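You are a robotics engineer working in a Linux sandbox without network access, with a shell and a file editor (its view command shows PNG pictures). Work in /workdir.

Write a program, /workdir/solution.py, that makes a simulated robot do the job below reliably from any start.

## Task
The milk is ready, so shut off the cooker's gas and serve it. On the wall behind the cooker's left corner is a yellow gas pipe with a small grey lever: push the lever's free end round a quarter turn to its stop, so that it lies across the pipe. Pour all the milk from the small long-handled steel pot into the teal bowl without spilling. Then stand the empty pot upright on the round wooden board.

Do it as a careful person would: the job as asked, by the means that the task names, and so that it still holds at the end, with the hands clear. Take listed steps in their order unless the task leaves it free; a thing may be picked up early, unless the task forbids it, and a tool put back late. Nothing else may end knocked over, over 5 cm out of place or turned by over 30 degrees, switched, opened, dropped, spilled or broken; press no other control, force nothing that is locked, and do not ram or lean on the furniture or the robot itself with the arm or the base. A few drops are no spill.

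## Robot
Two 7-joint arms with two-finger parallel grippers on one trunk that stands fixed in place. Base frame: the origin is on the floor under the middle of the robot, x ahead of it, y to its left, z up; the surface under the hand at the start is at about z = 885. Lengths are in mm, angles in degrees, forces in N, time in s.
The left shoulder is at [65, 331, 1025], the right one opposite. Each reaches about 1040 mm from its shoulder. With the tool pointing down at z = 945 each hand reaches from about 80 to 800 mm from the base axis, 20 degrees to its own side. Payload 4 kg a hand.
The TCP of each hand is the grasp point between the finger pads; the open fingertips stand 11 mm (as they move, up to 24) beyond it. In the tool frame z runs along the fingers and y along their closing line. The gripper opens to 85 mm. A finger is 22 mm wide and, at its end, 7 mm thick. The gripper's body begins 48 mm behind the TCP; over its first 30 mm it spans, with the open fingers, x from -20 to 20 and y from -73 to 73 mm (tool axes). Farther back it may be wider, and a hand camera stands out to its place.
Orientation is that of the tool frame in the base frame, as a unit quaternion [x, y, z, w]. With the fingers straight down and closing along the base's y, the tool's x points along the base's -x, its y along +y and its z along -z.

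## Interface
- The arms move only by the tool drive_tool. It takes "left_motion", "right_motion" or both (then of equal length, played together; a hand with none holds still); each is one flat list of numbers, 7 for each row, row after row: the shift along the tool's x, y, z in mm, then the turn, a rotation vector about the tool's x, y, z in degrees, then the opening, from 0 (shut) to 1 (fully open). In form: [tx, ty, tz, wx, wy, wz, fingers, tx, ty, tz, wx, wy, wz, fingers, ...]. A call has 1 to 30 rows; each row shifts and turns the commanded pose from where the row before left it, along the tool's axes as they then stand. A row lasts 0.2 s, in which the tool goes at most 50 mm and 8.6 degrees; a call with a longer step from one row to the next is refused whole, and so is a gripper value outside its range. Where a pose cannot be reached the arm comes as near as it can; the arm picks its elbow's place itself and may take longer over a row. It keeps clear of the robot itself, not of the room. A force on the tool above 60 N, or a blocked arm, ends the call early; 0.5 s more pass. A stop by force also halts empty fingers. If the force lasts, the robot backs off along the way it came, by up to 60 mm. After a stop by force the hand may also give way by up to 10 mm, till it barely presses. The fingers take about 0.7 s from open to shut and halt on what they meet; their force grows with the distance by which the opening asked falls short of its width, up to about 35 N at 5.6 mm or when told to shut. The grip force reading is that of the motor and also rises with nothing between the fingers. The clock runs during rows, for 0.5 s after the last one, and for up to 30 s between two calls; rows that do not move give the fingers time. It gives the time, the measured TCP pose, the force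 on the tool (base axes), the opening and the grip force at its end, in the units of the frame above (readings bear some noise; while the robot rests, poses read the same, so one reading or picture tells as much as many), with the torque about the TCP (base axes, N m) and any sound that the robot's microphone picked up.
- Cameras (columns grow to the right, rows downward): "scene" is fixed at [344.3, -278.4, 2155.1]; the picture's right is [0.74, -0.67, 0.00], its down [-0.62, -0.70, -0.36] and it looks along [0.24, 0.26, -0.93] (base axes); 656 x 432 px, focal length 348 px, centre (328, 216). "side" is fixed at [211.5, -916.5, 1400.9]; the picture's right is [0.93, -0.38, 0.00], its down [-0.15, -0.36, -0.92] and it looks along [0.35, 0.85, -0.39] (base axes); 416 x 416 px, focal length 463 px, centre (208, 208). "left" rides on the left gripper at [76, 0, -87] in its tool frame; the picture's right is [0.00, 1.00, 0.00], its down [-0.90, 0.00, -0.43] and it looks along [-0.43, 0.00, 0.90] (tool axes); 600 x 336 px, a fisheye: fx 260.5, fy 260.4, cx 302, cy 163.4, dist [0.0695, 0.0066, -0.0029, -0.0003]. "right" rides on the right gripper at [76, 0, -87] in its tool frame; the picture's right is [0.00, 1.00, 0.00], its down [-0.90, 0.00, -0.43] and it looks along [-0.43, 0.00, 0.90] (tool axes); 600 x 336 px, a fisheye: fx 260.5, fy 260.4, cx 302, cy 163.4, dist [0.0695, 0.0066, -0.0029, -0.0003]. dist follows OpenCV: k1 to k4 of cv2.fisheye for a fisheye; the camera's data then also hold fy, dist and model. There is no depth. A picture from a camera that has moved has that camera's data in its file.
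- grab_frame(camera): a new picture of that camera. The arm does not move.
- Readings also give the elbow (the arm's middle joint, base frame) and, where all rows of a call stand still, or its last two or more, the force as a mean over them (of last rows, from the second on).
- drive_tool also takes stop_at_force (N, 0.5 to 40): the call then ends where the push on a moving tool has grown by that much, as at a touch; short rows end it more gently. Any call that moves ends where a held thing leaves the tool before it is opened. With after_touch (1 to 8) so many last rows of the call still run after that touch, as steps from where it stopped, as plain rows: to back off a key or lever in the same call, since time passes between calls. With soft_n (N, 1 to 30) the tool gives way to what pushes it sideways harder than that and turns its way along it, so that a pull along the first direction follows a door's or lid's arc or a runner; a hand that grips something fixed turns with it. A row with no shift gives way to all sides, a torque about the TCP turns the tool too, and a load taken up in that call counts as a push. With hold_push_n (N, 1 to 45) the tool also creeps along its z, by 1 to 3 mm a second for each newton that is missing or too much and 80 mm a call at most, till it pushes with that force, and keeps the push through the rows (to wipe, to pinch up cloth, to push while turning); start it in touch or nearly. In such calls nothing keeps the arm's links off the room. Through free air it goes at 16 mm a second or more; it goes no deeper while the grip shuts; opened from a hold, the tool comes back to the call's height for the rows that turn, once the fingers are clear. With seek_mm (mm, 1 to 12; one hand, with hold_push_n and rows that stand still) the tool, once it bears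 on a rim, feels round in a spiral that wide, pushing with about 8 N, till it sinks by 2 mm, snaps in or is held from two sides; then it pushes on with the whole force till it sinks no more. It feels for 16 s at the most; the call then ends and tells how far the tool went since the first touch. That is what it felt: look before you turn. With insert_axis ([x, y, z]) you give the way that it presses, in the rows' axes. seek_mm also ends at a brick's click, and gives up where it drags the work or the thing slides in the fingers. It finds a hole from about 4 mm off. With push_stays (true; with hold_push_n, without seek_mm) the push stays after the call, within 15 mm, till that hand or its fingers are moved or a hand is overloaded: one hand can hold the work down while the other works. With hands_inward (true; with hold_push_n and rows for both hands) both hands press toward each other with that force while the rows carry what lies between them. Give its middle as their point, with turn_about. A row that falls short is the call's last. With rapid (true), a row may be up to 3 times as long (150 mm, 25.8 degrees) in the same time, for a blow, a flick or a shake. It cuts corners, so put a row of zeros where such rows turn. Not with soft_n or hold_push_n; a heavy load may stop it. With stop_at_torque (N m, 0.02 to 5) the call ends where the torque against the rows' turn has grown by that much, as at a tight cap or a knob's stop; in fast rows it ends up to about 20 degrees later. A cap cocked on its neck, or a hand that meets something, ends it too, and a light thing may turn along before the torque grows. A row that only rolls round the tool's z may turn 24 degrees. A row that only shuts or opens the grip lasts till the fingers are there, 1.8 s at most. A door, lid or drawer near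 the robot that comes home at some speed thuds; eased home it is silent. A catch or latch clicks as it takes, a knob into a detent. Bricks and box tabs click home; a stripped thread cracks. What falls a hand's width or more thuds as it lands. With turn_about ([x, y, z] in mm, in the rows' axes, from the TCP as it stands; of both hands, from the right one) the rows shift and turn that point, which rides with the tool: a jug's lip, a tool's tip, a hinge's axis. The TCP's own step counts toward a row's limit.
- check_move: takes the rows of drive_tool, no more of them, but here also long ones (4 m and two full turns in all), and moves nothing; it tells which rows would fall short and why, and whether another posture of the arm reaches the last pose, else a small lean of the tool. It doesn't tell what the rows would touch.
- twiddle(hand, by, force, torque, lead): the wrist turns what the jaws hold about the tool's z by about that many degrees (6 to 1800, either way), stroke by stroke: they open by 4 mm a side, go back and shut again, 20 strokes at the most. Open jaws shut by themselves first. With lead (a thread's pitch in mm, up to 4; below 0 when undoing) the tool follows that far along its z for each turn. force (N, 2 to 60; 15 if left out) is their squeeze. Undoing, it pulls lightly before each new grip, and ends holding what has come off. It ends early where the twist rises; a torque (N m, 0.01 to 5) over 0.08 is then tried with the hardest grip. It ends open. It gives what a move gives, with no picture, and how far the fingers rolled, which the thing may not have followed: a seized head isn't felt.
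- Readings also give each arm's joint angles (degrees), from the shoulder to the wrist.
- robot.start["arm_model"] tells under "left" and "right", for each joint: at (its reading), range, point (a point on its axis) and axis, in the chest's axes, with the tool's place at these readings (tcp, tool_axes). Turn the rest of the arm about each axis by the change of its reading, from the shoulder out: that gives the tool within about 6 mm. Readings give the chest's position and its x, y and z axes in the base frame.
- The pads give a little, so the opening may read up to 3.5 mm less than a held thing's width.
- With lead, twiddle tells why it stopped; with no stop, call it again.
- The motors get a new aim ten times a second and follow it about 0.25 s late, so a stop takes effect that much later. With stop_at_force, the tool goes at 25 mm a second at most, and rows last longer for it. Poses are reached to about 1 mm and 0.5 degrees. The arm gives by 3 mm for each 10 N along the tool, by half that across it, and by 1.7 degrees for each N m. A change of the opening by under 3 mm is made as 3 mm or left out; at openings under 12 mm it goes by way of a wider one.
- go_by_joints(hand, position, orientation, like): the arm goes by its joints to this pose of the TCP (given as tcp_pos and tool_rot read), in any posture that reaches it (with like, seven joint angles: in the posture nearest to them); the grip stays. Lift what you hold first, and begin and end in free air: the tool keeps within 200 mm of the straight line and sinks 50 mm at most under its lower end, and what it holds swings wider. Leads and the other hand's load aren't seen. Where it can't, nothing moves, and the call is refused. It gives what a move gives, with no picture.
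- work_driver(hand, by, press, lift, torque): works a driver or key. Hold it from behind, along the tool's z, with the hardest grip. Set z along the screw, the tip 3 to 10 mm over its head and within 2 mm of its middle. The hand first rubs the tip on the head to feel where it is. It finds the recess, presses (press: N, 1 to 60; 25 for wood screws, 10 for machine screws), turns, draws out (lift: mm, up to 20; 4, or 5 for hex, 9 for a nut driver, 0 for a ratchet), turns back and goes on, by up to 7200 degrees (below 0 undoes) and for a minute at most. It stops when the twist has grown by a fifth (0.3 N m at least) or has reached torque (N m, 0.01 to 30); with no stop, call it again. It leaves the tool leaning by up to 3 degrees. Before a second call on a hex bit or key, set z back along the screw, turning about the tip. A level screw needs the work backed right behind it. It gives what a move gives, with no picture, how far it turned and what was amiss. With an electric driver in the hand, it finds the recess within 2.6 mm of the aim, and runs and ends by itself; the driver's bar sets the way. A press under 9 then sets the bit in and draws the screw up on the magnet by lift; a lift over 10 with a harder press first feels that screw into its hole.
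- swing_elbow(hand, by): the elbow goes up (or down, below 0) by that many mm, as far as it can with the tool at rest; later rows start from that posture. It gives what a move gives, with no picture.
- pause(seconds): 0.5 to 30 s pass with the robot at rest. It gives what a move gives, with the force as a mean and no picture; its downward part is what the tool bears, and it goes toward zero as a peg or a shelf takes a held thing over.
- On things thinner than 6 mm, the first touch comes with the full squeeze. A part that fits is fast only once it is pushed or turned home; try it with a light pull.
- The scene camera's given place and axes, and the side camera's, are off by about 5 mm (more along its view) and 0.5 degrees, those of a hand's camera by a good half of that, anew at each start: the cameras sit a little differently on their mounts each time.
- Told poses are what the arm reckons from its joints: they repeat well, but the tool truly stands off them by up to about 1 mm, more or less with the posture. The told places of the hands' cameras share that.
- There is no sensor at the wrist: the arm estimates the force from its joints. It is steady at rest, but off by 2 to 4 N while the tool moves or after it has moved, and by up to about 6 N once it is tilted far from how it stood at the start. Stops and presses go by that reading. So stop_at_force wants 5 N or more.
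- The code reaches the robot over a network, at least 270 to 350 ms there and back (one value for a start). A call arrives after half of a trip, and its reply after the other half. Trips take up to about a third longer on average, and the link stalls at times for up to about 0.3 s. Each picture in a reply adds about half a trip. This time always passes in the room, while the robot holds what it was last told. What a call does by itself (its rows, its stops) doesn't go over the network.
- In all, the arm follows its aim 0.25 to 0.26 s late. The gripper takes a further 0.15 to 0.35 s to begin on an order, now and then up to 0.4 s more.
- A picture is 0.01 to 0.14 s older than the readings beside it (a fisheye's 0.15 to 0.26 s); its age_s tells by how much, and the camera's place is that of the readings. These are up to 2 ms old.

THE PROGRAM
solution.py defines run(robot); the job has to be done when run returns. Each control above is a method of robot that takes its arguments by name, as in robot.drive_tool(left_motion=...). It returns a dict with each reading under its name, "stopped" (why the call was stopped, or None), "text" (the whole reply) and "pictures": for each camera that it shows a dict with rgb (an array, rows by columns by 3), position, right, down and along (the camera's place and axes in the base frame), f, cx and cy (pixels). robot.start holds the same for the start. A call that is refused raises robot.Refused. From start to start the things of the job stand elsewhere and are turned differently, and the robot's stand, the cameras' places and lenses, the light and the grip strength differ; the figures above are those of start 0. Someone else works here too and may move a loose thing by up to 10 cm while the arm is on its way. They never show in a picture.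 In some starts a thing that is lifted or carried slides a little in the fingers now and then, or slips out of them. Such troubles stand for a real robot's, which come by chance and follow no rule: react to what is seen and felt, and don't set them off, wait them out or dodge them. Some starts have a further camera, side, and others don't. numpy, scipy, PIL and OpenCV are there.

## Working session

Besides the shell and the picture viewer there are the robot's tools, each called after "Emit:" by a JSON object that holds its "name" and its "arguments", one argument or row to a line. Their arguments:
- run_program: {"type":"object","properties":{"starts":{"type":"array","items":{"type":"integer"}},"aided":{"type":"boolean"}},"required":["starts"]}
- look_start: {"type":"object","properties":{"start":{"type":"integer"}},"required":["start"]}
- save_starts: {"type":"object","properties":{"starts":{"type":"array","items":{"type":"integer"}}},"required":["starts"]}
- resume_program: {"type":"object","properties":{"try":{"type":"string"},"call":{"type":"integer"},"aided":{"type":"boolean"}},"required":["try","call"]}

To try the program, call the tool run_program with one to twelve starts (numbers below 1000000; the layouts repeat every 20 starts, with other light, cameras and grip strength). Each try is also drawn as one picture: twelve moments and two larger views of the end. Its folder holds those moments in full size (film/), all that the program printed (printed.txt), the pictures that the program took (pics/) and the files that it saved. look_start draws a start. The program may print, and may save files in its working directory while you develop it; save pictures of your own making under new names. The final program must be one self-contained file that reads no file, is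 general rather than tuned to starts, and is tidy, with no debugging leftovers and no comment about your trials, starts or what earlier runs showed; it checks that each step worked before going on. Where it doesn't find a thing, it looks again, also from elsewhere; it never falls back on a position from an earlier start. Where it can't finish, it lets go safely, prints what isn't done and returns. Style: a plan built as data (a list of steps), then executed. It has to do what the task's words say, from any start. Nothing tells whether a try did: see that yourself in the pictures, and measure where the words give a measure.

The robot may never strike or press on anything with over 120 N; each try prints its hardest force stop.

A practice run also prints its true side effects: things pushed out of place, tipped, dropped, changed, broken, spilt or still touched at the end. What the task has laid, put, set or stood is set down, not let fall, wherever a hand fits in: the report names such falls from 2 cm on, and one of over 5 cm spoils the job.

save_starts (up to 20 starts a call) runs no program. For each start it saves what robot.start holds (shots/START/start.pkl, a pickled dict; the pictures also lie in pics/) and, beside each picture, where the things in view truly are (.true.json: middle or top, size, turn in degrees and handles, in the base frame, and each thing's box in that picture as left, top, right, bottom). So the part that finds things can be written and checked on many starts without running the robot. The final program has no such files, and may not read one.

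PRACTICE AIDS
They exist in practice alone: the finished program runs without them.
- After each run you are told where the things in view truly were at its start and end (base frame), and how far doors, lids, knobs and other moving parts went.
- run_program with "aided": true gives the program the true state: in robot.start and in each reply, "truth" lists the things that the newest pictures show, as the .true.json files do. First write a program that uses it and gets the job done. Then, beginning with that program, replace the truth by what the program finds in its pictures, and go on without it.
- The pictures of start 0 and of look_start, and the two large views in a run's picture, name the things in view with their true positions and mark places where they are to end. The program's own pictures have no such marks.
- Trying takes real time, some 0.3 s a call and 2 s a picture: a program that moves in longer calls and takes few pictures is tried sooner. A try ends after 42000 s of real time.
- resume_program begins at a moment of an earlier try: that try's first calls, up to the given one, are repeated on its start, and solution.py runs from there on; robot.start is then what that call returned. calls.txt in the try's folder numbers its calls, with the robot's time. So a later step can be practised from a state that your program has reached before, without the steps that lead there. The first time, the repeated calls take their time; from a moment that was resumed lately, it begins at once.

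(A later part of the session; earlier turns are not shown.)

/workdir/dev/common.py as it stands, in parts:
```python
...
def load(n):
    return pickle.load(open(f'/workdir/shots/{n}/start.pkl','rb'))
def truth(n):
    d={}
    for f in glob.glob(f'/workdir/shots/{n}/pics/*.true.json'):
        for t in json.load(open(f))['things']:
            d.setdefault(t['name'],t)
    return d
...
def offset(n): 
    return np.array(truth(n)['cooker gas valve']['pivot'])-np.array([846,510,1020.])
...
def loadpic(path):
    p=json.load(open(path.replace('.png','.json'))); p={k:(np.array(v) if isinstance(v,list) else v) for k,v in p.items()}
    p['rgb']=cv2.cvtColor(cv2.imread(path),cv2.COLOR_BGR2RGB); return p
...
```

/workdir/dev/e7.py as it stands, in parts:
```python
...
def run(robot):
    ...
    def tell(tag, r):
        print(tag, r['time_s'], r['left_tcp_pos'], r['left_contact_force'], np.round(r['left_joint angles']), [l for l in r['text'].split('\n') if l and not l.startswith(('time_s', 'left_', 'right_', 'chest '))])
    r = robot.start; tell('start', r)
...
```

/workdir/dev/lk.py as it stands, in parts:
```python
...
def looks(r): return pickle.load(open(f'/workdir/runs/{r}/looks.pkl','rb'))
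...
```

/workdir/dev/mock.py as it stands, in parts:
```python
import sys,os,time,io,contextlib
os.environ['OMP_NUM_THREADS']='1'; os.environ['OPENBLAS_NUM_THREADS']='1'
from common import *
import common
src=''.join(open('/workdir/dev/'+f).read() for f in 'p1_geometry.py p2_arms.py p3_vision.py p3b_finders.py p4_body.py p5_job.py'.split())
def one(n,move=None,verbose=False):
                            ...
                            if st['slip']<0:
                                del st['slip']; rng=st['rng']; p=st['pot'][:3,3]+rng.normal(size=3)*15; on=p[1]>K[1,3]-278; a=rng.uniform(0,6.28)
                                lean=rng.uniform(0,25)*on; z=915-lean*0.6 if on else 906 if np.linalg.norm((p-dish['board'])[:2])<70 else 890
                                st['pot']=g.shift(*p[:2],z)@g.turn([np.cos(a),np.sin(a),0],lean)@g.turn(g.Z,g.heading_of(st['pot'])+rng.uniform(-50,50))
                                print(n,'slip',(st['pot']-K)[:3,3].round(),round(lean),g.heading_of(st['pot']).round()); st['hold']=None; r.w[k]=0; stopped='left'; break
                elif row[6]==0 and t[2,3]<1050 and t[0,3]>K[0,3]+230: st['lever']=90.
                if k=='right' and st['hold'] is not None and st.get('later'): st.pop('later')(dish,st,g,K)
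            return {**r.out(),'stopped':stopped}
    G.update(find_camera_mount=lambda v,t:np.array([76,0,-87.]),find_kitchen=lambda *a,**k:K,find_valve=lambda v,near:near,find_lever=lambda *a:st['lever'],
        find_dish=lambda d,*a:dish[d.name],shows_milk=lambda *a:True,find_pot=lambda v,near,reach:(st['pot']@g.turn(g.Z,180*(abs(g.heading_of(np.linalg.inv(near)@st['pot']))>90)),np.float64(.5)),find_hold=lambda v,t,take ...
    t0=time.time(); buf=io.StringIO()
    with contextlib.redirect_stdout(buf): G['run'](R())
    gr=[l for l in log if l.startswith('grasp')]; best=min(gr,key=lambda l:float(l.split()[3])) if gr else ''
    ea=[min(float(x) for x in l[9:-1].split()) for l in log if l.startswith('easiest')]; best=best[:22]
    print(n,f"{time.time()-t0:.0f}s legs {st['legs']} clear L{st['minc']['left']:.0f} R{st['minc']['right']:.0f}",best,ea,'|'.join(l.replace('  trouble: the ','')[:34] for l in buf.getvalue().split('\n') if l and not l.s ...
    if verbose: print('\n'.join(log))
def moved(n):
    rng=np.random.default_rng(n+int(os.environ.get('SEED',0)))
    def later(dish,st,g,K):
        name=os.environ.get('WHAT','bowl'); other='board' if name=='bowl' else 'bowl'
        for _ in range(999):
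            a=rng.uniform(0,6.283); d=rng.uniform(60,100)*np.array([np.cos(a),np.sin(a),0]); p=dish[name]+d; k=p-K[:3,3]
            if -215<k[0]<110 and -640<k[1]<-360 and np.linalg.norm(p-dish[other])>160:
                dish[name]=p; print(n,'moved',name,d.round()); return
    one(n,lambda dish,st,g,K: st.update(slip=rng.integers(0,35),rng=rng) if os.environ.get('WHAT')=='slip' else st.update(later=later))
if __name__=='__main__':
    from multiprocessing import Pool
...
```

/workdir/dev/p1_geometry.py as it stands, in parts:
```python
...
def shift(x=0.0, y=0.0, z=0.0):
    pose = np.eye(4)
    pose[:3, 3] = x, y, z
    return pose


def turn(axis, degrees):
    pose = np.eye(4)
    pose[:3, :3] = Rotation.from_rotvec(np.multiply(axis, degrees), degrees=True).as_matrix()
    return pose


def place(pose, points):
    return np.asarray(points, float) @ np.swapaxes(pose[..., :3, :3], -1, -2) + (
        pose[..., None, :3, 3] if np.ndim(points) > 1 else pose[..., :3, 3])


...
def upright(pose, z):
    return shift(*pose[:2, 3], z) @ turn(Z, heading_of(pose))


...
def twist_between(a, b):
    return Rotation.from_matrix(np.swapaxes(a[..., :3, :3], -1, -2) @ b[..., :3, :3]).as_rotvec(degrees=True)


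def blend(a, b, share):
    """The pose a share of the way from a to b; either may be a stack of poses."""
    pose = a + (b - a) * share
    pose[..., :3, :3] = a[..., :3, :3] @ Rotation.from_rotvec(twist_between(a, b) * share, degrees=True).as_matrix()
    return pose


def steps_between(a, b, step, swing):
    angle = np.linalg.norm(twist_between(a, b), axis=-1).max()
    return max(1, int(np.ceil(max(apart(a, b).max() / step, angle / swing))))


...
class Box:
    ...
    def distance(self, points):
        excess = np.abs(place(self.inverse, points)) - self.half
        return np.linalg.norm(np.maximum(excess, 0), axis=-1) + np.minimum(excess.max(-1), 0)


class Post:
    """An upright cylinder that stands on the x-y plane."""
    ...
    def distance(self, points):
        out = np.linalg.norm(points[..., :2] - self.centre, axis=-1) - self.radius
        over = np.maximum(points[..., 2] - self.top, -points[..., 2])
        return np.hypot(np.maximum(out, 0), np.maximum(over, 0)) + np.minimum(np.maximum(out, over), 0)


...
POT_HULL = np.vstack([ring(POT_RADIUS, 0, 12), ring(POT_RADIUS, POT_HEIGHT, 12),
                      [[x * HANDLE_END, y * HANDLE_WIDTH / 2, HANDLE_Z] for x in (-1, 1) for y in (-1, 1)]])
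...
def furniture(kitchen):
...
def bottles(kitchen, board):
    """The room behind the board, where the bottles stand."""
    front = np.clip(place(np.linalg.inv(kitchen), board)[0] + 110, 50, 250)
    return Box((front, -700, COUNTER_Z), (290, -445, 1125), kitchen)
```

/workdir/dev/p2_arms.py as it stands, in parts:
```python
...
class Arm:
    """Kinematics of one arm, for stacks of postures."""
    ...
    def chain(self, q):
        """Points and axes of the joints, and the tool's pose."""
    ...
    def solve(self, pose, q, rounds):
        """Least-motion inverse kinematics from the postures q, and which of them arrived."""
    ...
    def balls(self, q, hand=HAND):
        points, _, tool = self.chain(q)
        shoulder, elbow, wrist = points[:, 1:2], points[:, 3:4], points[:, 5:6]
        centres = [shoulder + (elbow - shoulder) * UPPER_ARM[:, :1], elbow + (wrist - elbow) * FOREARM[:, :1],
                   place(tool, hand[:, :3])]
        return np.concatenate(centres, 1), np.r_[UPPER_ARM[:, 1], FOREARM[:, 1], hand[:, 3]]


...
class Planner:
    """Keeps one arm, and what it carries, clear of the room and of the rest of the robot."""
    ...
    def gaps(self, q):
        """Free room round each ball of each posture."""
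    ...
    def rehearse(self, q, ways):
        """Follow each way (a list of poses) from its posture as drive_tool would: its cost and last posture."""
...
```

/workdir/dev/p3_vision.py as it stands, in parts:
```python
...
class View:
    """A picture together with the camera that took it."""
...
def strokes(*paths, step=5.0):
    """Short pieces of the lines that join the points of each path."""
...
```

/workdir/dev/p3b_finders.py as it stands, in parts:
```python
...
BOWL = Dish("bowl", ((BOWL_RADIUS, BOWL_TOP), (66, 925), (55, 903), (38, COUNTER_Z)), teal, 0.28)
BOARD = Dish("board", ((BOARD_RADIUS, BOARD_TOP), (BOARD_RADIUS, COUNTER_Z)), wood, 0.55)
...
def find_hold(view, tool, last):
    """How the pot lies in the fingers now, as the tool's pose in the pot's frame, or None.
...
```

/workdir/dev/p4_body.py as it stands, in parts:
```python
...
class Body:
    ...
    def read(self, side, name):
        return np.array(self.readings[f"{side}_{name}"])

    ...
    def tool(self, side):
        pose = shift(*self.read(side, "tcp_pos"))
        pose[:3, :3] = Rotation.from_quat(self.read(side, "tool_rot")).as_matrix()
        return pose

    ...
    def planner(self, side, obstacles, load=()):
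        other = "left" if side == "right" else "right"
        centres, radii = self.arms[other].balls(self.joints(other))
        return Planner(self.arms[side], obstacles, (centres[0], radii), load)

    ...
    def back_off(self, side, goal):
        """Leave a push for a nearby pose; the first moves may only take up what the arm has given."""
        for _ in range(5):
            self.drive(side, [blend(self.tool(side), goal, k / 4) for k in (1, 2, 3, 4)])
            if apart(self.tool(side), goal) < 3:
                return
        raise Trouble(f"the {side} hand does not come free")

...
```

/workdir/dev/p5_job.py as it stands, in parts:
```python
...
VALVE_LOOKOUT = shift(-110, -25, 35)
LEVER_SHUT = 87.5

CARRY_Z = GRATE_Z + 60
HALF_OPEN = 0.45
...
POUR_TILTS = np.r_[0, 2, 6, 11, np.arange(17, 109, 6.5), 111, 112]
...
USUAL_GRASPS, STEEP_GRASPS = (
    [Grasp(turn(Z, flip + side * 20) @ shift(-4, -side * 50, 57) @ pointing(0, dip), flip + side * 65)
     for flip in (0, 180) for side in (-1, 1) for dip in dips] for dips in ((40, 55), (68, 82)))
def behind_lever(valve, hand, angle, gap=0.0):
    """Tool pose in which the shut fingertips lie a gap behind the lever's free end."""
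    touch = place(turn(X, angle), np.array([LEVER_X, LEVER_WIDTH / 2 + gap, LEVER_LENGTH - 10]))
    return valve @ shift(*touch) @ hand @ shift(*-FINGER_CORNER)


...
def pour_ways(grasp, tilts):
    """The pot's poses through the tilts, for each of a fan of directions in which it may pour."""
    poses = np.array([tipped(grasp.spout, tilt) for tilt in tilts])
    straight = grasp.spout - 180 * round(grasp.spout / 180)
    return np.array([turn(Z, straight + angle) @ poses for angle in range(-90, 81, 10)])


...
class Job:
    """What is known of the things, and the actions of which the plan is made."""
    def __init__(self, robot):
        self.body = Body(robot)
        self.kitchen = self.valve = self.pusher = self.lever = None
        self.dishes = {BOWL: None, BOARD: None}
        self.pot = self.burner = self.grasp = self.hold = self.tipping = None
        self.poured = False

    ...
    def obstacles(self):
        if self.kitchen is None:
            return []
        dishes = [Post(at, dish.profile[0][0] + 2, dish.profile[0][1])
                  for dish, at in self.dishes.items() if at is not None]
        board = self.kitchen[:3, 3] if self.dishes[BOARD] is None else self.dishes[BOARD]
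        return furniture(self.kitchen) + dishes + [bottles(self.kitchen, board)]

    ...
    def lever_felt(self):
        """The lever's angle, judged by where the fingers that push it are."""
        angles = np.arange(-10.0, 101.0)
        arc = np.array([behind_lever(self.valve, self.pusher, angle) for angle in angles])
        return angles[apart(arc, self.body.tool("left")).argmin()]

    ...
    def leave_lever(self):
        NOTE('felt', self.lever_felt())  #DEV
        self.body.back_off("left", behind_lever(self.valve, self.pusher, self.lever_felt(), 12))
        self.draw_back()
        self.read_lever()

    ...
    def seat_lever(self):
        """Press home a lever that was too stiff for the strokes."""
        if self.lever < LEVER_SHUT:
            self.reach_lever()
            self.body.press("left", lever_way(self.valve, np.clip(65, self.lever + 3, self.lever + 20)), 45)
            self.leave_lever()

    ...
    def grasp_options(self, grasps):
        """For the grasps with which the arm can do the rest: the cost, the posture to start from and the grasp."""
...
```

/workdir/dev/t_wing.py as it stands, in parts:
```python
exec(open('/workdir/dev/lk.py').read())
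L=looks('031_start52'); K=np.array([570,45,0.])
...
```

Emit:
{"name": "run_program", "arguments": {
  "starts": [67]
}}

```text
start 67: the program ran to its end; ended at 216 s after 92 calls; force stops 0; side effects: none; picture: runs/033_start67/film.png
truly, at the start (base frame, mm): cooker gas valve middle [778.0, 510.0, 1035.0], turned to 90.0 degrees (shut 0.0, open 90.0); small pot middle [635.0, -40.0, 948.0], turned 0.0 degrees; bowl middle [341.0, -376.0, 922.0], turned 81.0 degrees; round serving board middle [608.0, -387.0, 898.0], turned 89.0 degrees; kettle lid middle [407.0, 243.0, 1022.0], turned 80.0 degrees; stove kettle middle [405.0, 230.0, 1002.0], turned 80.0 degrees; back left burner knob middle [240.0, 160.0, 815.0], turned to 0.0 degrees (shut 0.0, open 160.0); front right burner knob middle [240.0, -100.0, 815.0], turned to 0.0 degrees (shut 0.0, open 160.0); front left burner knob middle [240.0, 230.0, 815.0], turned to 0.0 degrees (shut 0.0, open 160.0); ignition button middle [246.0, -30.0, 815.0], slid to -0.0 (shut 0.0, open 4.0); back right burner knob middle [240.0, 65.0, 815.0], turned to 0.0 degrees (shut 0.0, open 160.0); oven knob middle [240.0, 315.0, 815.0], turned to 0.0 degrees (shut 0.0, open 210.0)
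truly, at the end (base frame, mm): cooker gas valve middle [778.0, 495.0, 1021.0], turned to 3.5 degrees (shut 0.0, open 90.0); small pot middle [609.0, -387.0, 939.0], turned 31.0 degrees; bowl middle [341.0, -376.0, 922.0], turned 81.0 degrees; round serving board middle [608.0, -387.0, 898.0], turned 89.0 degrees; right french door middle [444.0, 605.0, 972.0], turned to 96.0 degrees (shut 0.0, open 100.0); kettle lid middle [407.0, 243.0, 1022.0], turned 80.0 degrees; stove kettle middle [405.0, 230.0, 1002.0], turned 80.0 degrees; front right burner knob middle [240.0, -100.0, 815.0], turned to 0.0 degrees (shut 0.0, open 160.0); ignition button middle [246.0, -30.0, 815.0], slid to -0.0 (shut 0.0, open 4.0); back right burner knob middle [240.0, 65.0, 815.0], turned to 0.0 degrees (shut 0.0, open 160.0)
truly, parts that move: cooker gas valve turns from 0 (shut) to 90 (open) degrees: 90 at the start, 3.5 to 90 on the way, 3.5 at the end; back left burner knob turns from 0 (shut) to 160 (open) degrees: 0 at the start, 0 to 0 on the way, 0 at the end; front right burner knob turns from 0 (shut) to 160 (open) degrees: 0 at the start, 0 to 0 on the way, 0 at the end; front left burner knob turns from 0 (shut) to 160 (open) degrees: 0 at the start, 0 to 0 on the way, 0 at the end; ignition button slides from 0 (shut) to 4 (open) mm: -0 at the start, -0 to -0 on the way, -0 at the end; back right burner knob turns from 0 (shut) to 160 (open) degrees: 0 at the start, 0 to 0 on the way, 0 at the end; oven knob turns from 0 (shut) to 210 (open) degrees: 0 at the start, 0 to 0 on the way, 0 at the end; right french door turns from 0 (shut) to 100 (open) degrees: 96 at the start, 96 to 96 on the way, 96 at the end
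done: find the cooker
done: shut the gas valve
done: pour the milk into the bowl
done: stand the pot on the board
done: epilogue
```

```bash
cd /workdir/runs; cut -c1-200 033_start67/log.txt | grep -v -E '^  [0-9]+ l leg' | sed -n 1,95p
```

```text
SCORE mount 0.73 
SCORE mount 0.74 
>> find_cooker 
  look scene 0 
SCORE kitchen 0.61 
  look right 1 
SCORE kitchen 0.59 
kitchen [517.2  95.7   0. ] -0.0 True 
>> face_valve 
>> read_lever 
  look left 2 
SCORE lever 0.29 
SCORE valve 1.12 
SCORE lever 0.3 
valve [ 797.5  508.5 1018.9] 0.5 
>> swing_lever 
  23 l drive6 p[ 732.  517. 1116.] q[ 7 22 25 99 -2  0 13] dp[-0.2  0.2 -0.2] F[ 0.8 -1.9  2.4] w0.0 
  27 l drive12 p[ 770.  532. 1094.] q[ 1 28 20 93 -2 -1 13] dp[ 0.7  0.5 -0.7] F[ 1.4 -1.   2.3] w0.0 
  28 l drive3 p[ 769.  528. 1095.] q[ 4 28 23 94 -2 -1 12] dp[-0.6  7.5  0.3] F[2.4 5.9 2.6] w0.0 
  30 l drive3 p[ 768.  528. 1095.] q[ 6 29 26 94 -3 -1 12] dp[-2.3 17.1  1.4] F[ 3.  15.4  2.9] w0.0 
  31 l drive3 p[ 768.  527. 1095.] q[ 8 29 29 94 -4 -1 12] dp[-4.3 26.4  3. ] F[ 1.5 23.1  4.6] w0.0 
  33 l drive3 p[ 768.  518. 1095.] q[11 29 31 94 -4 -1 11] dp[-6.1 27.2  5.5] F[-2.6 23.7  6.3] w0.0 
  34 l drive3 p[ 768.  509. 1094.] q[13 29 33 95 -5 -2 10] dp[-4.9 26.9  8.4] F[-2.3 23.2  9.1] w0.0 
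  36 l drive3 p[ 768.  499. 1092.] q[16 30 34 96 -6 -3 10] dp[-3.3 25.5 11.6] F[ 1.1 22.7 11.1] w0.0 
  37 l drive3 p[ 768.  490. 1088.] q[18 30 36 97 -6 -4  9] dp[-1.7 23.4 14.5] F[ 2.4 20.2 15. ] w0.0 
  39 l drive3 p[ 768.  485. 1085.] q[20 31 38 97 -8 -5  9] dp[ 0.1 23.8 18.3] F[ 5.4 19.5 18.7] w0.0 
  40 l drive3 p[ 768.  477. 1080.] q[21 31 39 98 -8 -6  8] dp[ 1.1 21.1 20.7] F[ 4.9 17.5 20.6] w0.0 
  42 l drive3 p[ 768.  471. 1073.] q[22 32 38 99 -9 -8  8] dp[ 3.  18.  23.5] F[ 7.4 16.1 22.9] w0.0 
  44 l drive3 p[ 767.  465. 1066.] q[ 22  32  38 100  -9  -9   8] dp[ 4.4 13.7 25.2] F[ 7.8 12.1 25.8] w0.0 
  45 l drive3 p[ 768.  462. 1059.] q[ 22  33  38 101  -9 -11   8] dp[ 6.2  9.5 28. ] F[ 8.3  7.8 28.4] w0.0 
  47 l drive3 p[ 767.  460. 1054.] q[ 21  33  37 102  -9 -13   8] dp[ 7.7  6.3 32.7] F[ 9.4  4.8 32.9] w0.0 
  49 l drive3 p[ 768.  458. 1047.] q[ 21  34  36 103  -8 -15   7] dp[11.   3.  35.4] F[ 2.4 -1.7  3.3] w0.0 stops so far: 1 stopped in row 3 (left hand): the arm was blocked (hand on something outside
felt 89.0 
  50 l drive4 p[ 768.  459. 1059.] q[20 32 36 99 -7 -5  8] dp[-0.7  0.1 -0.5] F[ 2.2 -1.8  0.7] w0.0 stops so far: 1 
  52 l drive6 p[ 688.  484. 1054.] q[ 18  23  34 114  -3 -14  10] dp[0.6 0.6 0.4] F[ 0.9 -1.7  2. ] w0.0 stops so far: 1 
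  55 l drive3 p[ 688.  484. 1055.] q[ 18  23  34 114  -3 -14  10] dp[-0.1  0.   0.3] F[ 0.9 -1.7  2.1] w84.6 stops so far: 1 
  look left 3 
SCORE lever 0.33 
SCORE valve 1.17 
SCORE lever 0.33 
valve [ 798.2  509.2 1019. ] 87.5 
>> seat_lever 
>> check_lever 
>> take_pot 
  look right 4 
  look scene 5 
SCORE bowl 1.74 
bowl [ 340.4 -376.3    0. ] 
SCORE board 1.53 
board [ 611.3 -383.7    0. ] 
pot [633.2 -38.8 915. ] -0.0 0.34 tilt 0.0 
grasp -65 40.0 2626.0 [  39.   40.  -33.   77.   73.   80. -109.] 
grasp -65 55.0 1723.0 [ 36.  39. -29.  63.  53.  79. -87.] 
grasp 65 40.0 2643.0 [ 42.   9.  19. 120.   1.   1.  -5.] 
grasp 65 55.0 1866.0 [40. 14. 20. 98. -7. 33.  3.] 
  82 r leg c82/82 p[ 382. -102. 1189.] q[ 35  12  -4  67   5 101 123] dq0 F[-1.2  0.  -0.9] w85.0 stops so far: 1 
  84 r leg c80/80 p[ 405.  -97. 1176.] q[ 35  15  -6  66   9  99 104] dq0 F[-0.8  0.1 -1.4] w85.0 stops so far: 1 
  86 r leg c78/78 p[ 427.  -90. 1163.] q[36 17 -8 66 14 97 84] dq0 F[-0.7 -0.7  0. ] w85.0 stops so far: 1 
  88 r leg c75/73 p[ 448.  -82. 1151.] q[36 19 -9 66 18 95 64] dq1 F[-0.4  1.5 -1. ] w85.0 stops so far: 1 
  91 r leg c75/75 p[ 470.  -73. 1139.] q[ 35  22 -13  65  23  93  44] dq0 F[-1.1  0.1 -1.1] w85.0 stops so far: 1 
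  93 r leg c76/72 p[ 490.  -61. 1127.] q[ 37  24 -14  65  27  91  25] dq2 F[-1.8 -1.4 -0.3] w85.0 stops so far: 1 
  95 r leg c78/78 p[ 510.  -48. 1116.] q[ 36  27 -18  65  32  88   4] dq0 F[ 0.3 -1.4 -1.8] w85.0 stops so far: 1 
  97 r leg c83/83 p[ 529.  -34. 1104.] q[ 36  30 -20  64  36  86 -16] dq0 F[-1.  -0.2 -0.2] w85.0 stops so far: 1 
  99 r leg c90/84 p[ 547.  -18. 1092.] q[ 37  32 -20  64  40  84 -35] dq3 F[-0.1 -1.3 -0.8] w85.0 stops so far: 1 
  101 r leg c89/88 p[ 563.    0. 1080.] q[ 36  34 -23  63  44  82 -55] dq2 F[-1.2 -1.5 -0.5] w85.0 stops so far: 1 
  103 r leg c77/76 p[ 580.   19. 1069.] q[ 35  37 -29  63  51  80 -76] dq1 F[-0.4 -2.5 -0.2] w85.0 stops so far: 1 
  105 r leg c68/68 p[ 588.   31. 1062.] q[ 37  38 -26  63  51  78 -86] dq2 F[ 0.6 -1.8 -2.5] w85.0 stops so far: 1 
  look right 6 
pot close [636.2 -40.4 915. ] 0.0 0.49 tilt 0.0 
  110 r drive2 p[ 590.   30. 1062.] q[ 36  38 -26  63  51  77 -86] dp[-0.   0.1 -0. ] F[ 1.2  0.2 -2.3] w38.6 stops so far: 1 
  112 r drive5 p[ 622.   18. 1013.] q[ 34  42 -24  66  53  71 -88] dp[-0.1 -0.3 -0.3] F[ 0.1  0.  -1. ] w38.6 stops so far: 1 
  look right 7 
pot close [635.6 -40.4 915. ] 0.0 0.41 tilt 0.0 
  117 r drive13 p[648.   8. 972.] q[ 31  45 -25  67  55  66 -89] dp[-0.   0.1  0.2] F[ 1.   0.5 -0.4] w38.6 stops so far: 1 
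  120 r drive3 p[649.   8. 972.] q[ 31  45 -25  67  55  66 -88] dp[ 0.2 -0.1  0.2] F[ 1.4 -2.2  0. ] w7.0 stops so far: 1 
  look right 8 
SCORE hold 0.41 
held [636.7 -39.2 946.6] tilt 1.0 slid [-0.7 -1.7  0.8] sunk 1.0 
  123 r drive7 p[ 648.    9. 1032.] q[ 32  42 -25  61  52  72 -83] dp[-0.5  0.5  0.1] F[-0.9 -0.3 -4.7] w7.0 stops so far: 1 
>> carry_to_bowl 
  look right 9 
  look scene 10 
SCORE hold 0.39 
held [ 635.7  -38.6 1005.8] tilt 2.0 slid [-0.8 -1.   0.8] sunk 1.0 
SCORE bowl 0.9 
bowl [ 338.9 -375.4    0. ] 
SCORE board 1.67 
board [ 603.8 -402.6    0. ] 
easiest [  inf   inf   inf   inf 1463.   inf   inf   inf   inf   inf   inf   inf   inf   inf   inf   inf   inf   inf] 
  132 r drive28 p[ 405. -315. 1034.] q[  19   10  -15  109   36   75 -118] dp[ 1.3 -1.6  0. ] F[ 0.5 -0.2 -4.1] w7.0 stops so far: 1 
  look right 11 
  look scene 12 
SCORE hold 0.4 
held [ 361.3 -335.1 1008. ] tilt 3.0 slid [1.5 0.3 1.3] sunk 3.0 
SCORE bowl 0.85 
```

```bash
cd /workdir/runs; for r in 02[2-7]_start* 033*; do echo -n "$r: "; grep -E '^(valve|felt)' $r/log.txt | sed -E 's/valve \[[^]]*\]/seen/; s/TRUE.*//' | tr '\n' ' '; echo -n " | "; sed -n '/>> swing_lever/,/^felt/p' $r/log.txt | grep drive3 | tail -3 | grep -oE 'F\[[^]]*\]' | tr -d 'F[]' | awk '{printf "%.0f ", sqrt($1*$1+$2*$2+$3*$3)}'; echo; done
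```

```text
022_start13: seen -0.5  felt 92.0  seen 90.5   | 38 40 7 
022_start37: seen 1.0  felt 78.0  seen 73.0  felt 95.0  seen 89.0   | 25 27 1 
023_start40: seen 0.0  felt 92.0  seen 90.0   | 13 14 19 
023_start41: seen 0.5  felt 93.0  seen 91.0   | 18 22 26 
023_start44: seen 0.5  felt 94.0  seen 90.5   | 24 26 37 
023_start46: seen 0.0  felt 87.0  seen 83.5  felt 97.0  seen 90.5   | 24 26 5 
023_start47: seen 0.0  felt 92.0  seen 90.5   | 20 22 27 
023_start51: seen -0.5  felt 93.0  seen 90.0   | 30 31 3 
023_start56: seen -0.5  felt 93.0  seen 89.5   | 21 25 29 
023_start57: seen 0.5  felt 83.0  seen 80.0  felt 97.0  seen 91.0   | 25 25 4 
024_start44:  | 
025_start42: seen 0.0  felt 93.0  seen 91.0   | 11 12 19 
025_start43: seen 1.0  felt 92.0  seen 89.5   | 22 25 5 
025_start45: seen 0.5  felt 85.0  seen 82.0  felt 97.0  seen 90.5   | 24 26 2 
025_start48: seen 0.0  felt 94.0  seen 91.0   | 15 18 22 
025_start49: seen -0.5  felt 92.0  seen 89.5   | 31 34 4 
025_start50: seen 0.5  felt 92.0  seen 91.5   | 20 22 3 
026_start49: seen 0.0  felt 92.0  seen 89.5   | 29 33 5 
026_start52: seen -1.0  felt 94.0  seen 90.0   | 15 17 25 
026_start53: seen 0.5  felt 93.0  seen 90.5   | 23 25 1 
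026_start54: seen 0.5  felt 93.0  seen 91.0   | 13 14 19 
026_start55: seen 0.0  felt 92.0  seen 90.5   | 11 14 22 
026_start58: seen 1.0  felt 93.0  seen 89.5   | 22 26 33 
026_start59: seen 0.0  felt 93.0  seen 90.0   | 20 23 30 
027_start52: seen -1.0  felt 93.0  seen 90.0   | 15 18 27 
027_start53: seen 0.5  felt 93.0  seen 90.5   | 22 25 1 
027_start60: seen -0.5  felt 94.0  seen 90.5   | 15 19 22 
027_start61: seen 0.5  felt 92.0  seen 90.5   | 34 35 4 
027_start62: seen 0.5  felt 93.0  seen 89.0   | 22 22 3 
027_start63: seen 0.5  felt 88.0  seen 84.5  felt 97.0  seen 90.5   | 29 30 4 
033_start67: seen 0.5  felt 89.0  seen 87.5   | 31 35 4 grep: 024_start44/log.txt: No such file or directory
sed: can't read 024_start44/log.txt: No such file or directory
```

```bash
cd /workdir/dev; cat > t_dirs.py <<'P'
import os; os.environ['OMP_NUM_THREADS']='1'
from common import *
exec(''.join(open('/workdir/dev/'+f).read() for f in 'p1_geometry.py p2_arms.py p3_vision.py p3b_finders.py p4_body.py p5_job.py'.split()))
np.set_printoptions(suppress=True,precision=0,linewidth=200)
s=load(7); arm=Arm(s,'right'); La=Arm(s,'left'); c,r=La.balls(np.array([18,23,34,114,-3,-14,10.]))
K=shift(517.2,95.7); bowl=np.array([338.9,-375.4,0]); board=np.array([603.8,-402.6,0])
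names='wall counter cooker ledge spout basket boiler sidecounter sidethings sidewall chairs ceil d1 d2 d3 kettle bowl board bottles t1 t2 t3'.split()
obs=furniture(K)+[Post(bowl,74.5,953),Post(board,82,906),bottles(K,board)]
g=[g for g in USUAL_GRASPS if g.spout==-65][1]
P=Planner(arm,obs,(c[0],r),place(np.linalg.inv(g.hold),POT_HULL))
ways=shift(*bowl)@pour_ways(g,POUR_TILTS)[:,[0,8,14,-1,10,0]]@g.hold
q=np.tile([32,42,-25,61,52,72,-83.],(len(ways),1)); last=arm.chain(q)[2]
worst=[(999,)]*len(ways); arr=np.ones(len(ways),bool); fail=[None]*len(ways)
for w,pose in enumerate(np.swapaxes(ways,0,1)):
    n=steps_between(last,pose,30,7)
    for k in range(1,n+1):
        q,th=arm.solve(blend(last,pose,k/n),q,4); G=P.gaps(q); cen,rad=arm.balls(q,P.hand)
        for i in range(len(ways)):
            if not th[i] and fail[i] is None: fail[i]=(w,k,q[i].astype(int).tolist())
            gi=G[i].copy(); gi[24:]+=11; j=gi.argmin()
            if gi[j]<worst[i][0]:
                d=[o.distance(cen[i,j][None])[0]-rad[j] for o in P.obstacles]
                worst[i]=(round(gi[j]),'leg',w,'ball',int(j),names[np.argmin(d)] if min(d)<G[i,j]+.1 else 'self')
    last=pose
for a,w,f in zip(range(-90,81,10),worst,fail): print(a,w,f)
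P
python3 t_dirs.py; cd ../runs; for r in 02[3-7]_start* 033*; do [ -f $r/log.txt ] && grep -m1 '^easiest' $r/log.txt | tr -d '[]' | awk -v r=$r '{n=0;for(i=2;i<=NF;i++) if($i!="inf") n++; printf "%s:%d ",r,n}'; done
```

```text
-90 (5, 'leg', 1, 'ball', 34, 'bowl') (2, 5, [5, -27, 13, 141, 20, 7, -136])
-80 (5, 'leg', 1, 'ball', 34, 'bowl') (2, 5, [20, -30, 30, 141, 0, 9, -103])
-70 (4, 'leg', 3, 'ball', 50, 'basket') (2, 5, [30, -32, 43, 141, -15, 14, -74])
-60 (5, 'leg', 1, 'ball', 34, 'bowl') (2, 6, [40, -39, 61, 141, -31, 20, -44])
-50 (5, 'leg', 1, 'ball', 34, 'bowl') None
-40 (5, 'leg', 1, 'ball', 34, 'bowl') None
-30 (4, 'leg', 3, 'ball', 50, 'bowl') (2, 5, [33, 7, 93, 128, -54, 86, 15])
-20 (-4, 'leg', 3, 'ball', 15, 'basket') (3, 1, [-4, 28, 67, 121, -54, 113, 34])
-10 (-11, 'leg', 3, 'ball', 15, 'basket') (2, 4, [23, 15, 81, 119, -47, 97, 28])
0 (-62, 'leg', 3, 'ball', 10, 'boiler') (4, 9, [60, 10, 107, 118, -41, 89, 27])
10 (-67, 'leg', 3, 'ball', 10, 'boiler') None
20 (-48, 'leg', 3, 'ball', 10, 'boiler') (0, 19, [20, -31, -3, 141, 18, 38, -35])
30 (-48, 'leg', 5, 'ball', 5, 't3') (0, 18, [21, -31, 2, 141, 12, 35, -17])
40 (-7, 'leg', 3, 'ball', 6, 'boiler') (0, 17, [20, -30, 7, 141, 3, 33, 0])
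50 (-59, 'leg', 3, 'ball', 35, 'bowl') (0, 17, [20, -32, 17, 141, -5, 36, 25])
60 (-66, 'leg', 3, 'ball', 50, 'counter') (2, 4, [15, 28, 53, 96, -19, 113, 69])
70 (-77, 'leg', 3, 'ball', 50, 'counter') (2, 5, [6, 30, 34, 91, -12, 113, 65])
80 (-76, 'leg', 3, 'ball', 50, 'counter') (2, 5, [0, 28, 16, 90, -5, 113, 62])
023_start40:4 023_start41:5 023_start44:2 023_start46:5 023_start47:2 023_start51:4 023_start56:8 023_start57:3 025_start42:3 025_start43:8 025_start45:5 025_start48:7 025_start49:5 025_start50:5 026_start49:5 026_start52:1 026_start53:4 026_start54:2 026_start55:3 026_start58:5 026_start59:5 027_start52:3 027_start53:4 027_start60:4 027_start61:6 027_start62:3 027_start63:4 033_start67:1 
```

```bash
cd /workdir/dev; cat > t_67.py <<'P'
import os; os.environ['OMP_NUM_THREADS']='1'
from common import *
exec(''.join(open('/workdir/dev/'+f).read() for f in 'p1_geometry.py p2_arms.py p3_vision.py p3b_finders.py p4_body.py p5_job.py'.split()))
NOTE=lambda *a,**k:None
np.set_printoptions(suppress=True,precision=1,linewidth=200)
D='/workdir/runs/032_start67/pics/'
def pose(p):
    m=np.eye(4); m[:3,:3]=Rotation.from_matrix(np.array([p['right'],p['down'],p['along']]).T).as_matrix(); m[:3,3]=p['position']; return m
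s=load(7); print(s['right_tcp_pos'])
import pickle
L=pickle.load(open('/workdir/runs/033_start67/looks.pkl','rb')); d=L[1]
p0=loadpic(D+'002_right.png'); told=np.linalg.inv(d['tool']['right'])@pose(p0); mount=place(np.linalg.inv(d['tool']['right']),d['view']['position'])
g=[g for g in USUAL_GRASPS if g.spout==-65][1]; hold=g.hold
arm=Arm(s,'right'); La=Arm(s,'left'); c,r=La.balls(np.array([18,23,34,114,-3,-14,10.]))
K=shift(517.2,95.7); bowl=np.array([338.9,-375.4,0]); board=np.array([603.8,-402.6,0])
obs=furniture(K)+[Post(bowl,74.5,953),Post(board,82,906),bottles(K,board)]
for n in ('077','079','083','087','110','112','115'):
    p=loadpic(D+n+'_right.png'); tool=pose(p)@np.linalg.inv(told)
    v=View(p,shift(*(place(tool,mount)-p['position'])))
    if n=='110': hold=g.hold
    hold=find_hold(v,tool,hold)
    q,_=arm.solve(tool,np.array([[32,42,-25,61,52,72,-83.]]),30)
    P=Planner(arm,obs,(c[0],r),place(np.linalg.inv(hold),POT_HULL))
    ways=shift(*bowl)@pour_ways(g,POUR_TILTS)[:,[0,8,14,-1,10,0]]@hold
    cost=P.rehearse(np.tile(q,(len(ways),1)),ways)[0]
    pot=np.linalg.inv(hold); A=ways[4,0]; B=ways[4,1]
    dip=min(obs[-3].distance(place(blend(A,B,k/20)@pot,POT_HULL)).min() for k in range(21))
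    print(n,tool[:3,3].round(),'slid',twist_between(g.hold,hold),(hold-g.hold)[:3,3],'dip',round(dip,1),np.isfinite(cost).sum())
P
python3 t_67.py
```

```text
[369.7, -72.5, 1202.8]
077 [649.   8. 973.] slid [-1.5 -1.5  1.6] [ 1.4 -1.4  1.4] dip -6.4 1
079 [ 650.    8. 1031.] slid [-4.  -8.1  4. ] [ 3.1 -0.7  7.1] dip -6.6 0
083 [ 581.  -37. 1059.] slid [-4.5 -8.9  3.8] [ 3.4 -1.2  6.7] dip -6.6 0
087 [ 653.    7. 1009.] slid [-4.4 -9.3  4.2] [ 3.4 -1.1  6.6] dip -6.6 0
110 [651.   9. 972.] slid [-0.8 -1.8  1.3] [ 1.2 -1.5  1.6] dip -6.4 1
112 [ 651.   10. 1032.] slid [-1.  -1.3  1.4] [ 0.7 -1.2  1.7] dip -6.4 1
115 [ 401. -311. 1036.] slid [ 0.9 -2.6  1.2] [-1.7 -2.6  2.5] dip -6.4 2
```

```bash
cd /workdir/dev; python3 - <<'P'
def rep(f,*pairs):
    s=open(f).read()
    for a,b in pairs:
        assert s.count(a)==1,(f,a,s.count(a))
        s=s.replace(a,b)
    open(f,'w').write(s)
rep('p5_job.py',
("LEVER_SHUT = 87.5\n","LEVER_SHUT = 87.5\nSEEN_AT_STOP, FELT_AT_STOP = 89.0, 92.0  # the fingers give, so the angle that they feel runs ahead\n"),
("self.kitchen = self.valve = self.pusher = self.lever = None","self.kitchen = self.valve = self.pusher = self.lever = self.pushed_to = None"),
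("""        NOTE('felt', self.lever_felt())  #DEV
        self.body.back_off("left", behind_lever(self.valve, self.pusher, self.lever_felt(), 12))
""","""        self.pushed_to = self.lever_felt()
        NOTE('felt', self.pushed_to)  #DEV
        self.body.back_off("left", behind_lever(self.valve, self.pusher, self.pushed_to, 12))
"""),
('''        """Press home a lever that was too stiff for the strokes."""
        if self.lever < LEVER_SHUT:
''','''        """Press the lever home, unless it was both seen and felt to reach its stop."""
        if self.lever < SEEN_AT_STOP or self.pushed_to < FELT_AT_STOP:
'''))
rep('mock.py',
("find_hold=lambda v,t,taken:taken)","find_hold=fh)"),
("    G.update(find_camera_mount","""    def fh(v,t,last):
        st['looks']=st.get('looks',0)+1
        if st['looks'] in st.get('slides',{}):
            a=st['slides'][st['looks']]; f=lambda h: g.shift(z=-a*0.8)@h@g.turn(g.Y,a)@g.turn(g.X,a*0.3)@g.turn(g.Z,-a*0.3)
            st['hold']=f(st['hold']); return f(last)
        return last
    G.update(find_camera_mount"""),
("    one(n,lambda dish,st,g,K: st.update(slip","    if os.environ.get('WHAT')=='slide': return one(n,lambda dish,st,g,K: st.update(slides={2:-8,3:-8}))\n    one(n,lambda dish,st,g,K: st.update(slip"),
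("ea=[min(float(x) for x in l[9:-1].split()) for l in log if l.startswith('easiest')]","ea=[(min(float(x) for x in l[9:-1].split()),sum(x!='inf' for x in l[9:-1].split())) for l in log if l.startswith('easiest')]"))
P
WHAT=slide python3 mock.py 'range(20)' m | cut -c1-220
```

```text
0 15s legs 22 clear L27 R36 grasp -65 55.0 1668.0  [(1499.0, 3), (1619.0, 4), (1193.0, 13)] 
1 26s legs 29 clear L27 R60 grasp -65 55.0 1626.0  [(inf, 0), (46.0, 2), (inf, 0), (1166.0, 11), (1604.0, 5), (1297.0, 13)] right arm has no free way on from |right arm has no free way on from 
2 15s legs 22 clear L27 R35 grasp -65 55.0 1660.0  [(1512.0, 3), (2018.0, 1), (1245.0, 9)] 
3 15s legs 17 clear L27 R16 grasp 65 55.0 1865.0 [ [(1854.0, 8), (1177.0, 15)] 
4 14s legs 13 clear L27 R41 grasp 65 55.0 1757.0 [ [(1690.0, 8), (1169.0, 18)] 
6 16s legs 22 clear L27 R39 grasp -65 55.0 1594.0  [(1395.0, 5), (1547.0, 5), (1239.0, 11)] 
5 28s legs 30 clear L27 R58 grasp -65 40.0 1547.0  [(inf, 0), (72.0, 2), (inf, 0), (1499.0, 9), (1208.0, 4), (1322.0, 7)] right arm has no free way on from |right arm has no free way on from 
8 16s legs 21 clear L27 R56 grasp -65 55.0 1586.0  [(1373.0, 6), (1530.0, 7), (1210.0, 13)] 
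7 25s legs 27 clear L27 R49 grasp -65 55.0 1652.0  [(inf, 0), (37.0, 3), (inf, 0), (1154.0, 12), (1380.0, 4), (1307.0, 12)] right arm has no free way on from |right arm has no free way on from 
9 15s legs 15 clear L27 R31 grasp 65 40.0 1540.0 [ [(1300.0, 9), (1215.0, 11)] 
10 15s legs 25 clear L27 R56 grasp -65 55.0 1678.0  [(1444.0, 5), (1597.0, 5), (1178.0, 11)] 
12 27s legs 29 clear L27 R58 grasp -65 55.0 1603.0  [(1449.0, 3), (inf, 0), (29.0, 5), (inf, 0), (1209.0, 10), (1332.0, 7), (1239.0, 16)] right arm has no free way on from |right arm has no free way on from 
11 30s legs 40 clear L27 R54 grasp -65 55.0 1652.0  [(1522.0, 1), (inf, 0), (87.0, 5), (inf, 0), (1230.0, 6), (1396.0, 4), (1250.0, 8)] right arm has no free way on from |right arm has no free way on from 
13 16s legs 18 clear L27 R57 grasp -65 55.0 1680.0  [(1475.0, 3), (1719.0, 1), (1236.0, 13)] 
14 16s legs 21 clear L27 R56 grasp -65 55.0 1707.0  [(inf, 0), (57.0, 1), (1758.0, 1), (1244.0, 13)] right arm has no free way on from 
15 14s legs 24 clear L27 R56 grasp -65 55.0 1615.0  [(1413.0, 5), (1565.0, 5), (1153.0, 13)] 
16 18s legs 25 clear L20 R56 grasp -65 55.0 1492.0  [(1298.0, 8), (1471.0, 7), (1230.0, 2)] 
17 10s legs 13 clear L27 R36 grasp 65 55.0 1971.0 [ [(1886.0, 5), (1324.0, 12)] 
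18 30s legs 26 clear L27 R21 grasp -65 55.0 1602.0  [(inf, 0), (37.0, 5), (inf, 0), (1122.0, 13), (1358.0, 6), (1267.0, 14)] right arm has no free way on from |right arm has no free way on from 
19 32s legs 26 clear L27 R21 grasp -65 55.0 1597.0  [(1517.0, 1), (inf, 0), (29.0, 5), (inf, 0), (1179.0, 10), (1350.0, 5), (1231.0, 16)] right arm has no free way on from |right arm has no free way on from 
```

```bash
cd /workdir/dev; cat > t_dirs.py <<'P'
import os,sys; os.environ['OMP_NUM_THREADS']='1'
from common import *
exec(''.join(open('/workdir/dev/'+f).read() for f in 'p1_geometry.py p2_arms.py p3_vision.py p3b_finders.py p4_body.py p5_job.py'.split()))
NOTE=lambda *a,**k:None
np.set_printoptions(suppress=True,precision=0,linewidth=200)
find_camera_mount=lambda v,t:np.array([76,0,-87.])
names='wall counter cooker ledge spout basket boiler sidecounter sidethings sidewall chairs ceil d1 d2 d3 kettle bowl board bottles t1 t2 t3'.split()
def setup(n):
    s=load(n); T=truth(n); job=Job(type('R',(),{'start':s})); job.kitchen=shift(570,95,0)@shift(*offset(n))
    job.dishes={BOWL:np.array([*T['bowl']['centre'][:2],0.]),BOARD:np.array([*T['round serving board']['centre'][:2],0.])}
    job.pot=shift(*T['small pot']['centre'][:2],915); job.body.readings={**s,'left_joint angles':[18,23,34,114,-3,-14,10.]}
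    return job
def slid(h,a,sg): return shift(z=-a*0.8)@h@turn(Y,a)@turn(X,a*0.3*sg)@turn(Z,-a*0.3*sg)
def why(job,q,g,hold):
    P=job.body.planner('right',job.obstacles(),place(np.linalg.inv(hold),POT_HULL)); arm=P.arm
    ways=shift(*job.dishes[BOWL])@pour_ways(g,POUR_TILTS)[:,[0,8,14,-1,10,0]]@hold
    q=np.tile(q,(len(ways),1)); last=arm.chain(q)[2]; fail=[None]*len(ways)
    for w,pose in enumerate(np.swapaxes(ways,0,1)):
        n=steps_between(last,pose,30,7)
        for k in range(1,n+1):
            q,th=arm.solve(blend(last,pose,k/n),q,4); G=P.gaps(q); cen,rad=arm.balls(q,P.hand)
            for i in range(len(ways)):
                if fail[i]: continue
                gi=G[i].copy(); gi[24:]+=11; j=gi.argmin()
                if not th[i]:
                    lim=np.flatnonzero(np.minimum(q[i]-arm.low,arm.high-q[i])<4.1)+1; fail[i]=f'{w}:J{lim[0]}' if len(lim) else f'{w}:ik(q2={q[i,1]:.0f},q6={q[i,5]:.0f})'
                elif gi[j]<3:
                    d=[o.distance(cen[i,j][None])[0]-rad[j] for o in P.obstacles]
                    fail[i]=f"{w}:b{j}/"+(names[np.argmin(d)] if min(d)<G[i,j]+.1 else 'self')
        last=pose
    return [f or 'OK' for f in fail]
if __name__=='__main__':
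  for n in eval(sys.argv[1]):
    job=setup(n); opts=job.grasp_options(USUAL_GRASPS); _,q,g=min(opts,key=lambda o:o[0])
    P=job.body.planner('right',job.obstacles()); q1=P.rehearse(q[None],[[job.pot@g.hold,upright(job.pot,CARRY_Z)@g.hold]])[1][0]
    print(n,g.spout,q1,job.dishes[BOWL])
    for a in (0,-8,-16): print('  ',a,' '.join(why(job,q1,g,slid(g.hold,a,-np.sign(g.spout)))[:12]))
P
python3 t_dirs.py '[1,5,7,12,18,19]'; python3 -c "
from common import *
print(load(0)['arm_model']['right']['range'])"
```

```text
1 -65 [ 15.  51. -56.  58.  75.  83. -82.] [ 369. -368.    0.]
   0 2:J4 2:J4 2:J4 3:J4 OK OK OK OK 3:b5/sidecounter 3:b5/sidecounter 3:b9/boiler 3:b9/basket
   -8 2:J4 2:J4 3:J4 OK OK 5:b5/t3 5:b5/t3 3:b5/sidecounter 3:b10/boiler 3:b10/boiler 3:b9/boiler 3:b8/basket
   -16 2:J4 2:J4 5:b5/t3 OK OK OK OK 3:b10/boiler 3:b10/boiler 3:b9/boiler 3:b8/boiler 3:b8/basket
5 -65 [ 18.  56. -51.  44.  73.  82. -73.] [ 378. -330.    0.]
   0 2:J4 2:J4 2:J4 2:J4 3:J4 OK OK OK OK 3:J6 0:ik(q2=6,q6=46) OK
   -8 2:J4 2:J4 2:J4 3:J4 OK OK OK OK 1:ik(q2=-6,q6=53) 3:b10/basket 3:b10/basket 3:b9/basket
   -16 2:J4 2:J4 3:J4 OK OK OK OK OK 3:b10/basket 3:b10/basket 3:b10/basket 3:b9/basket
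7 -65 [ 37.  41. -15.  60.  45.  70. -79.] [ 341. -376.    0.]
   0 2:J4 2:J4 2:J4 2:J4 OK OK OK OK 3:b10/boiler 3:b10/boiler 3:b10/boiler 0:J4
   -8 2:J4 2:J4 2:J4 3:J4 3:J6 3:J6 3:J6 3:J6 2:J6 2:J6 2:J6 2:J6
   -16 2:J4 2:J4 3:J4 3:J6 3:J6 3:J6 3:J6 2:b10/boiler 2:b10/boiler 2:J6 2:J6 2:J6
12 -65 [ 29.  42. -16.  58.  44.  67. -73.] [ 336. -338.    0.]
   0 2:J4 2:J4 2:J4 2:J4 2:J4 OK OK OK OK OK OK OK
   -8 2:J4 2:J4 2:J4 2:J4 4:ik(q2=17,q6=94) 3:J6 3:J6 3:J6 3:J6 3:J6 2:J6 2:J6
   -16 2:J4 2:J4 2:J4 3:J4 3:J6 3:J6 3:J6 3:J6 3:J6 3:J6 2:J6 2:J6
18 -65 [ 38.  36.  -2.  70.  36.  61. -74.] [ 314. -421.    0.]
   0 2:J4 2:J4 2:J4 OK OK OK OK OK OK 3:b10/boiler 0:J4 0:J4
   -8 2:J4 2:J4 3:J4 OK OK OK OK 3:b15/basket 3:b10/boiler 3:b10/boiler 3:b10/boiler 3:b10/boiler
   -16 2:J4 3:J4 OK 3:J6 3:J6 2:J6 2:J6 2:J6 2:J6 2:J6 2:J6 2:J6
19 -65 [ 33.  36. -12.  69.  43.  64. -78.] [ 310. -406.    0.]
   0 2:J4 2:J4 2:J4 3:J4 OK OK OK OK OK 3:b10/boiler 0:J4 0:J4
   -8 2:J4 2:J4 2:J4 OK OK OK OK 2:ik(q2=11,q6=95) 2:ik(q2=4,q6=88) 3:b10/boiler 3:b10/boiler 3:b10/boiler
   -16 2:J4 2:J4 OK 3:J6 3:J6 3:J6 3:J6 2:J6 2:J6 2:J6 2:J6 2:J6
[[-175.0, 175.0], [-126.0, 126.0], [-175.0, 175.0], [2.0, 145.0], [-175.0, 175.0], [-117.0, 117.0], [-175.0, 175.0]]
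```

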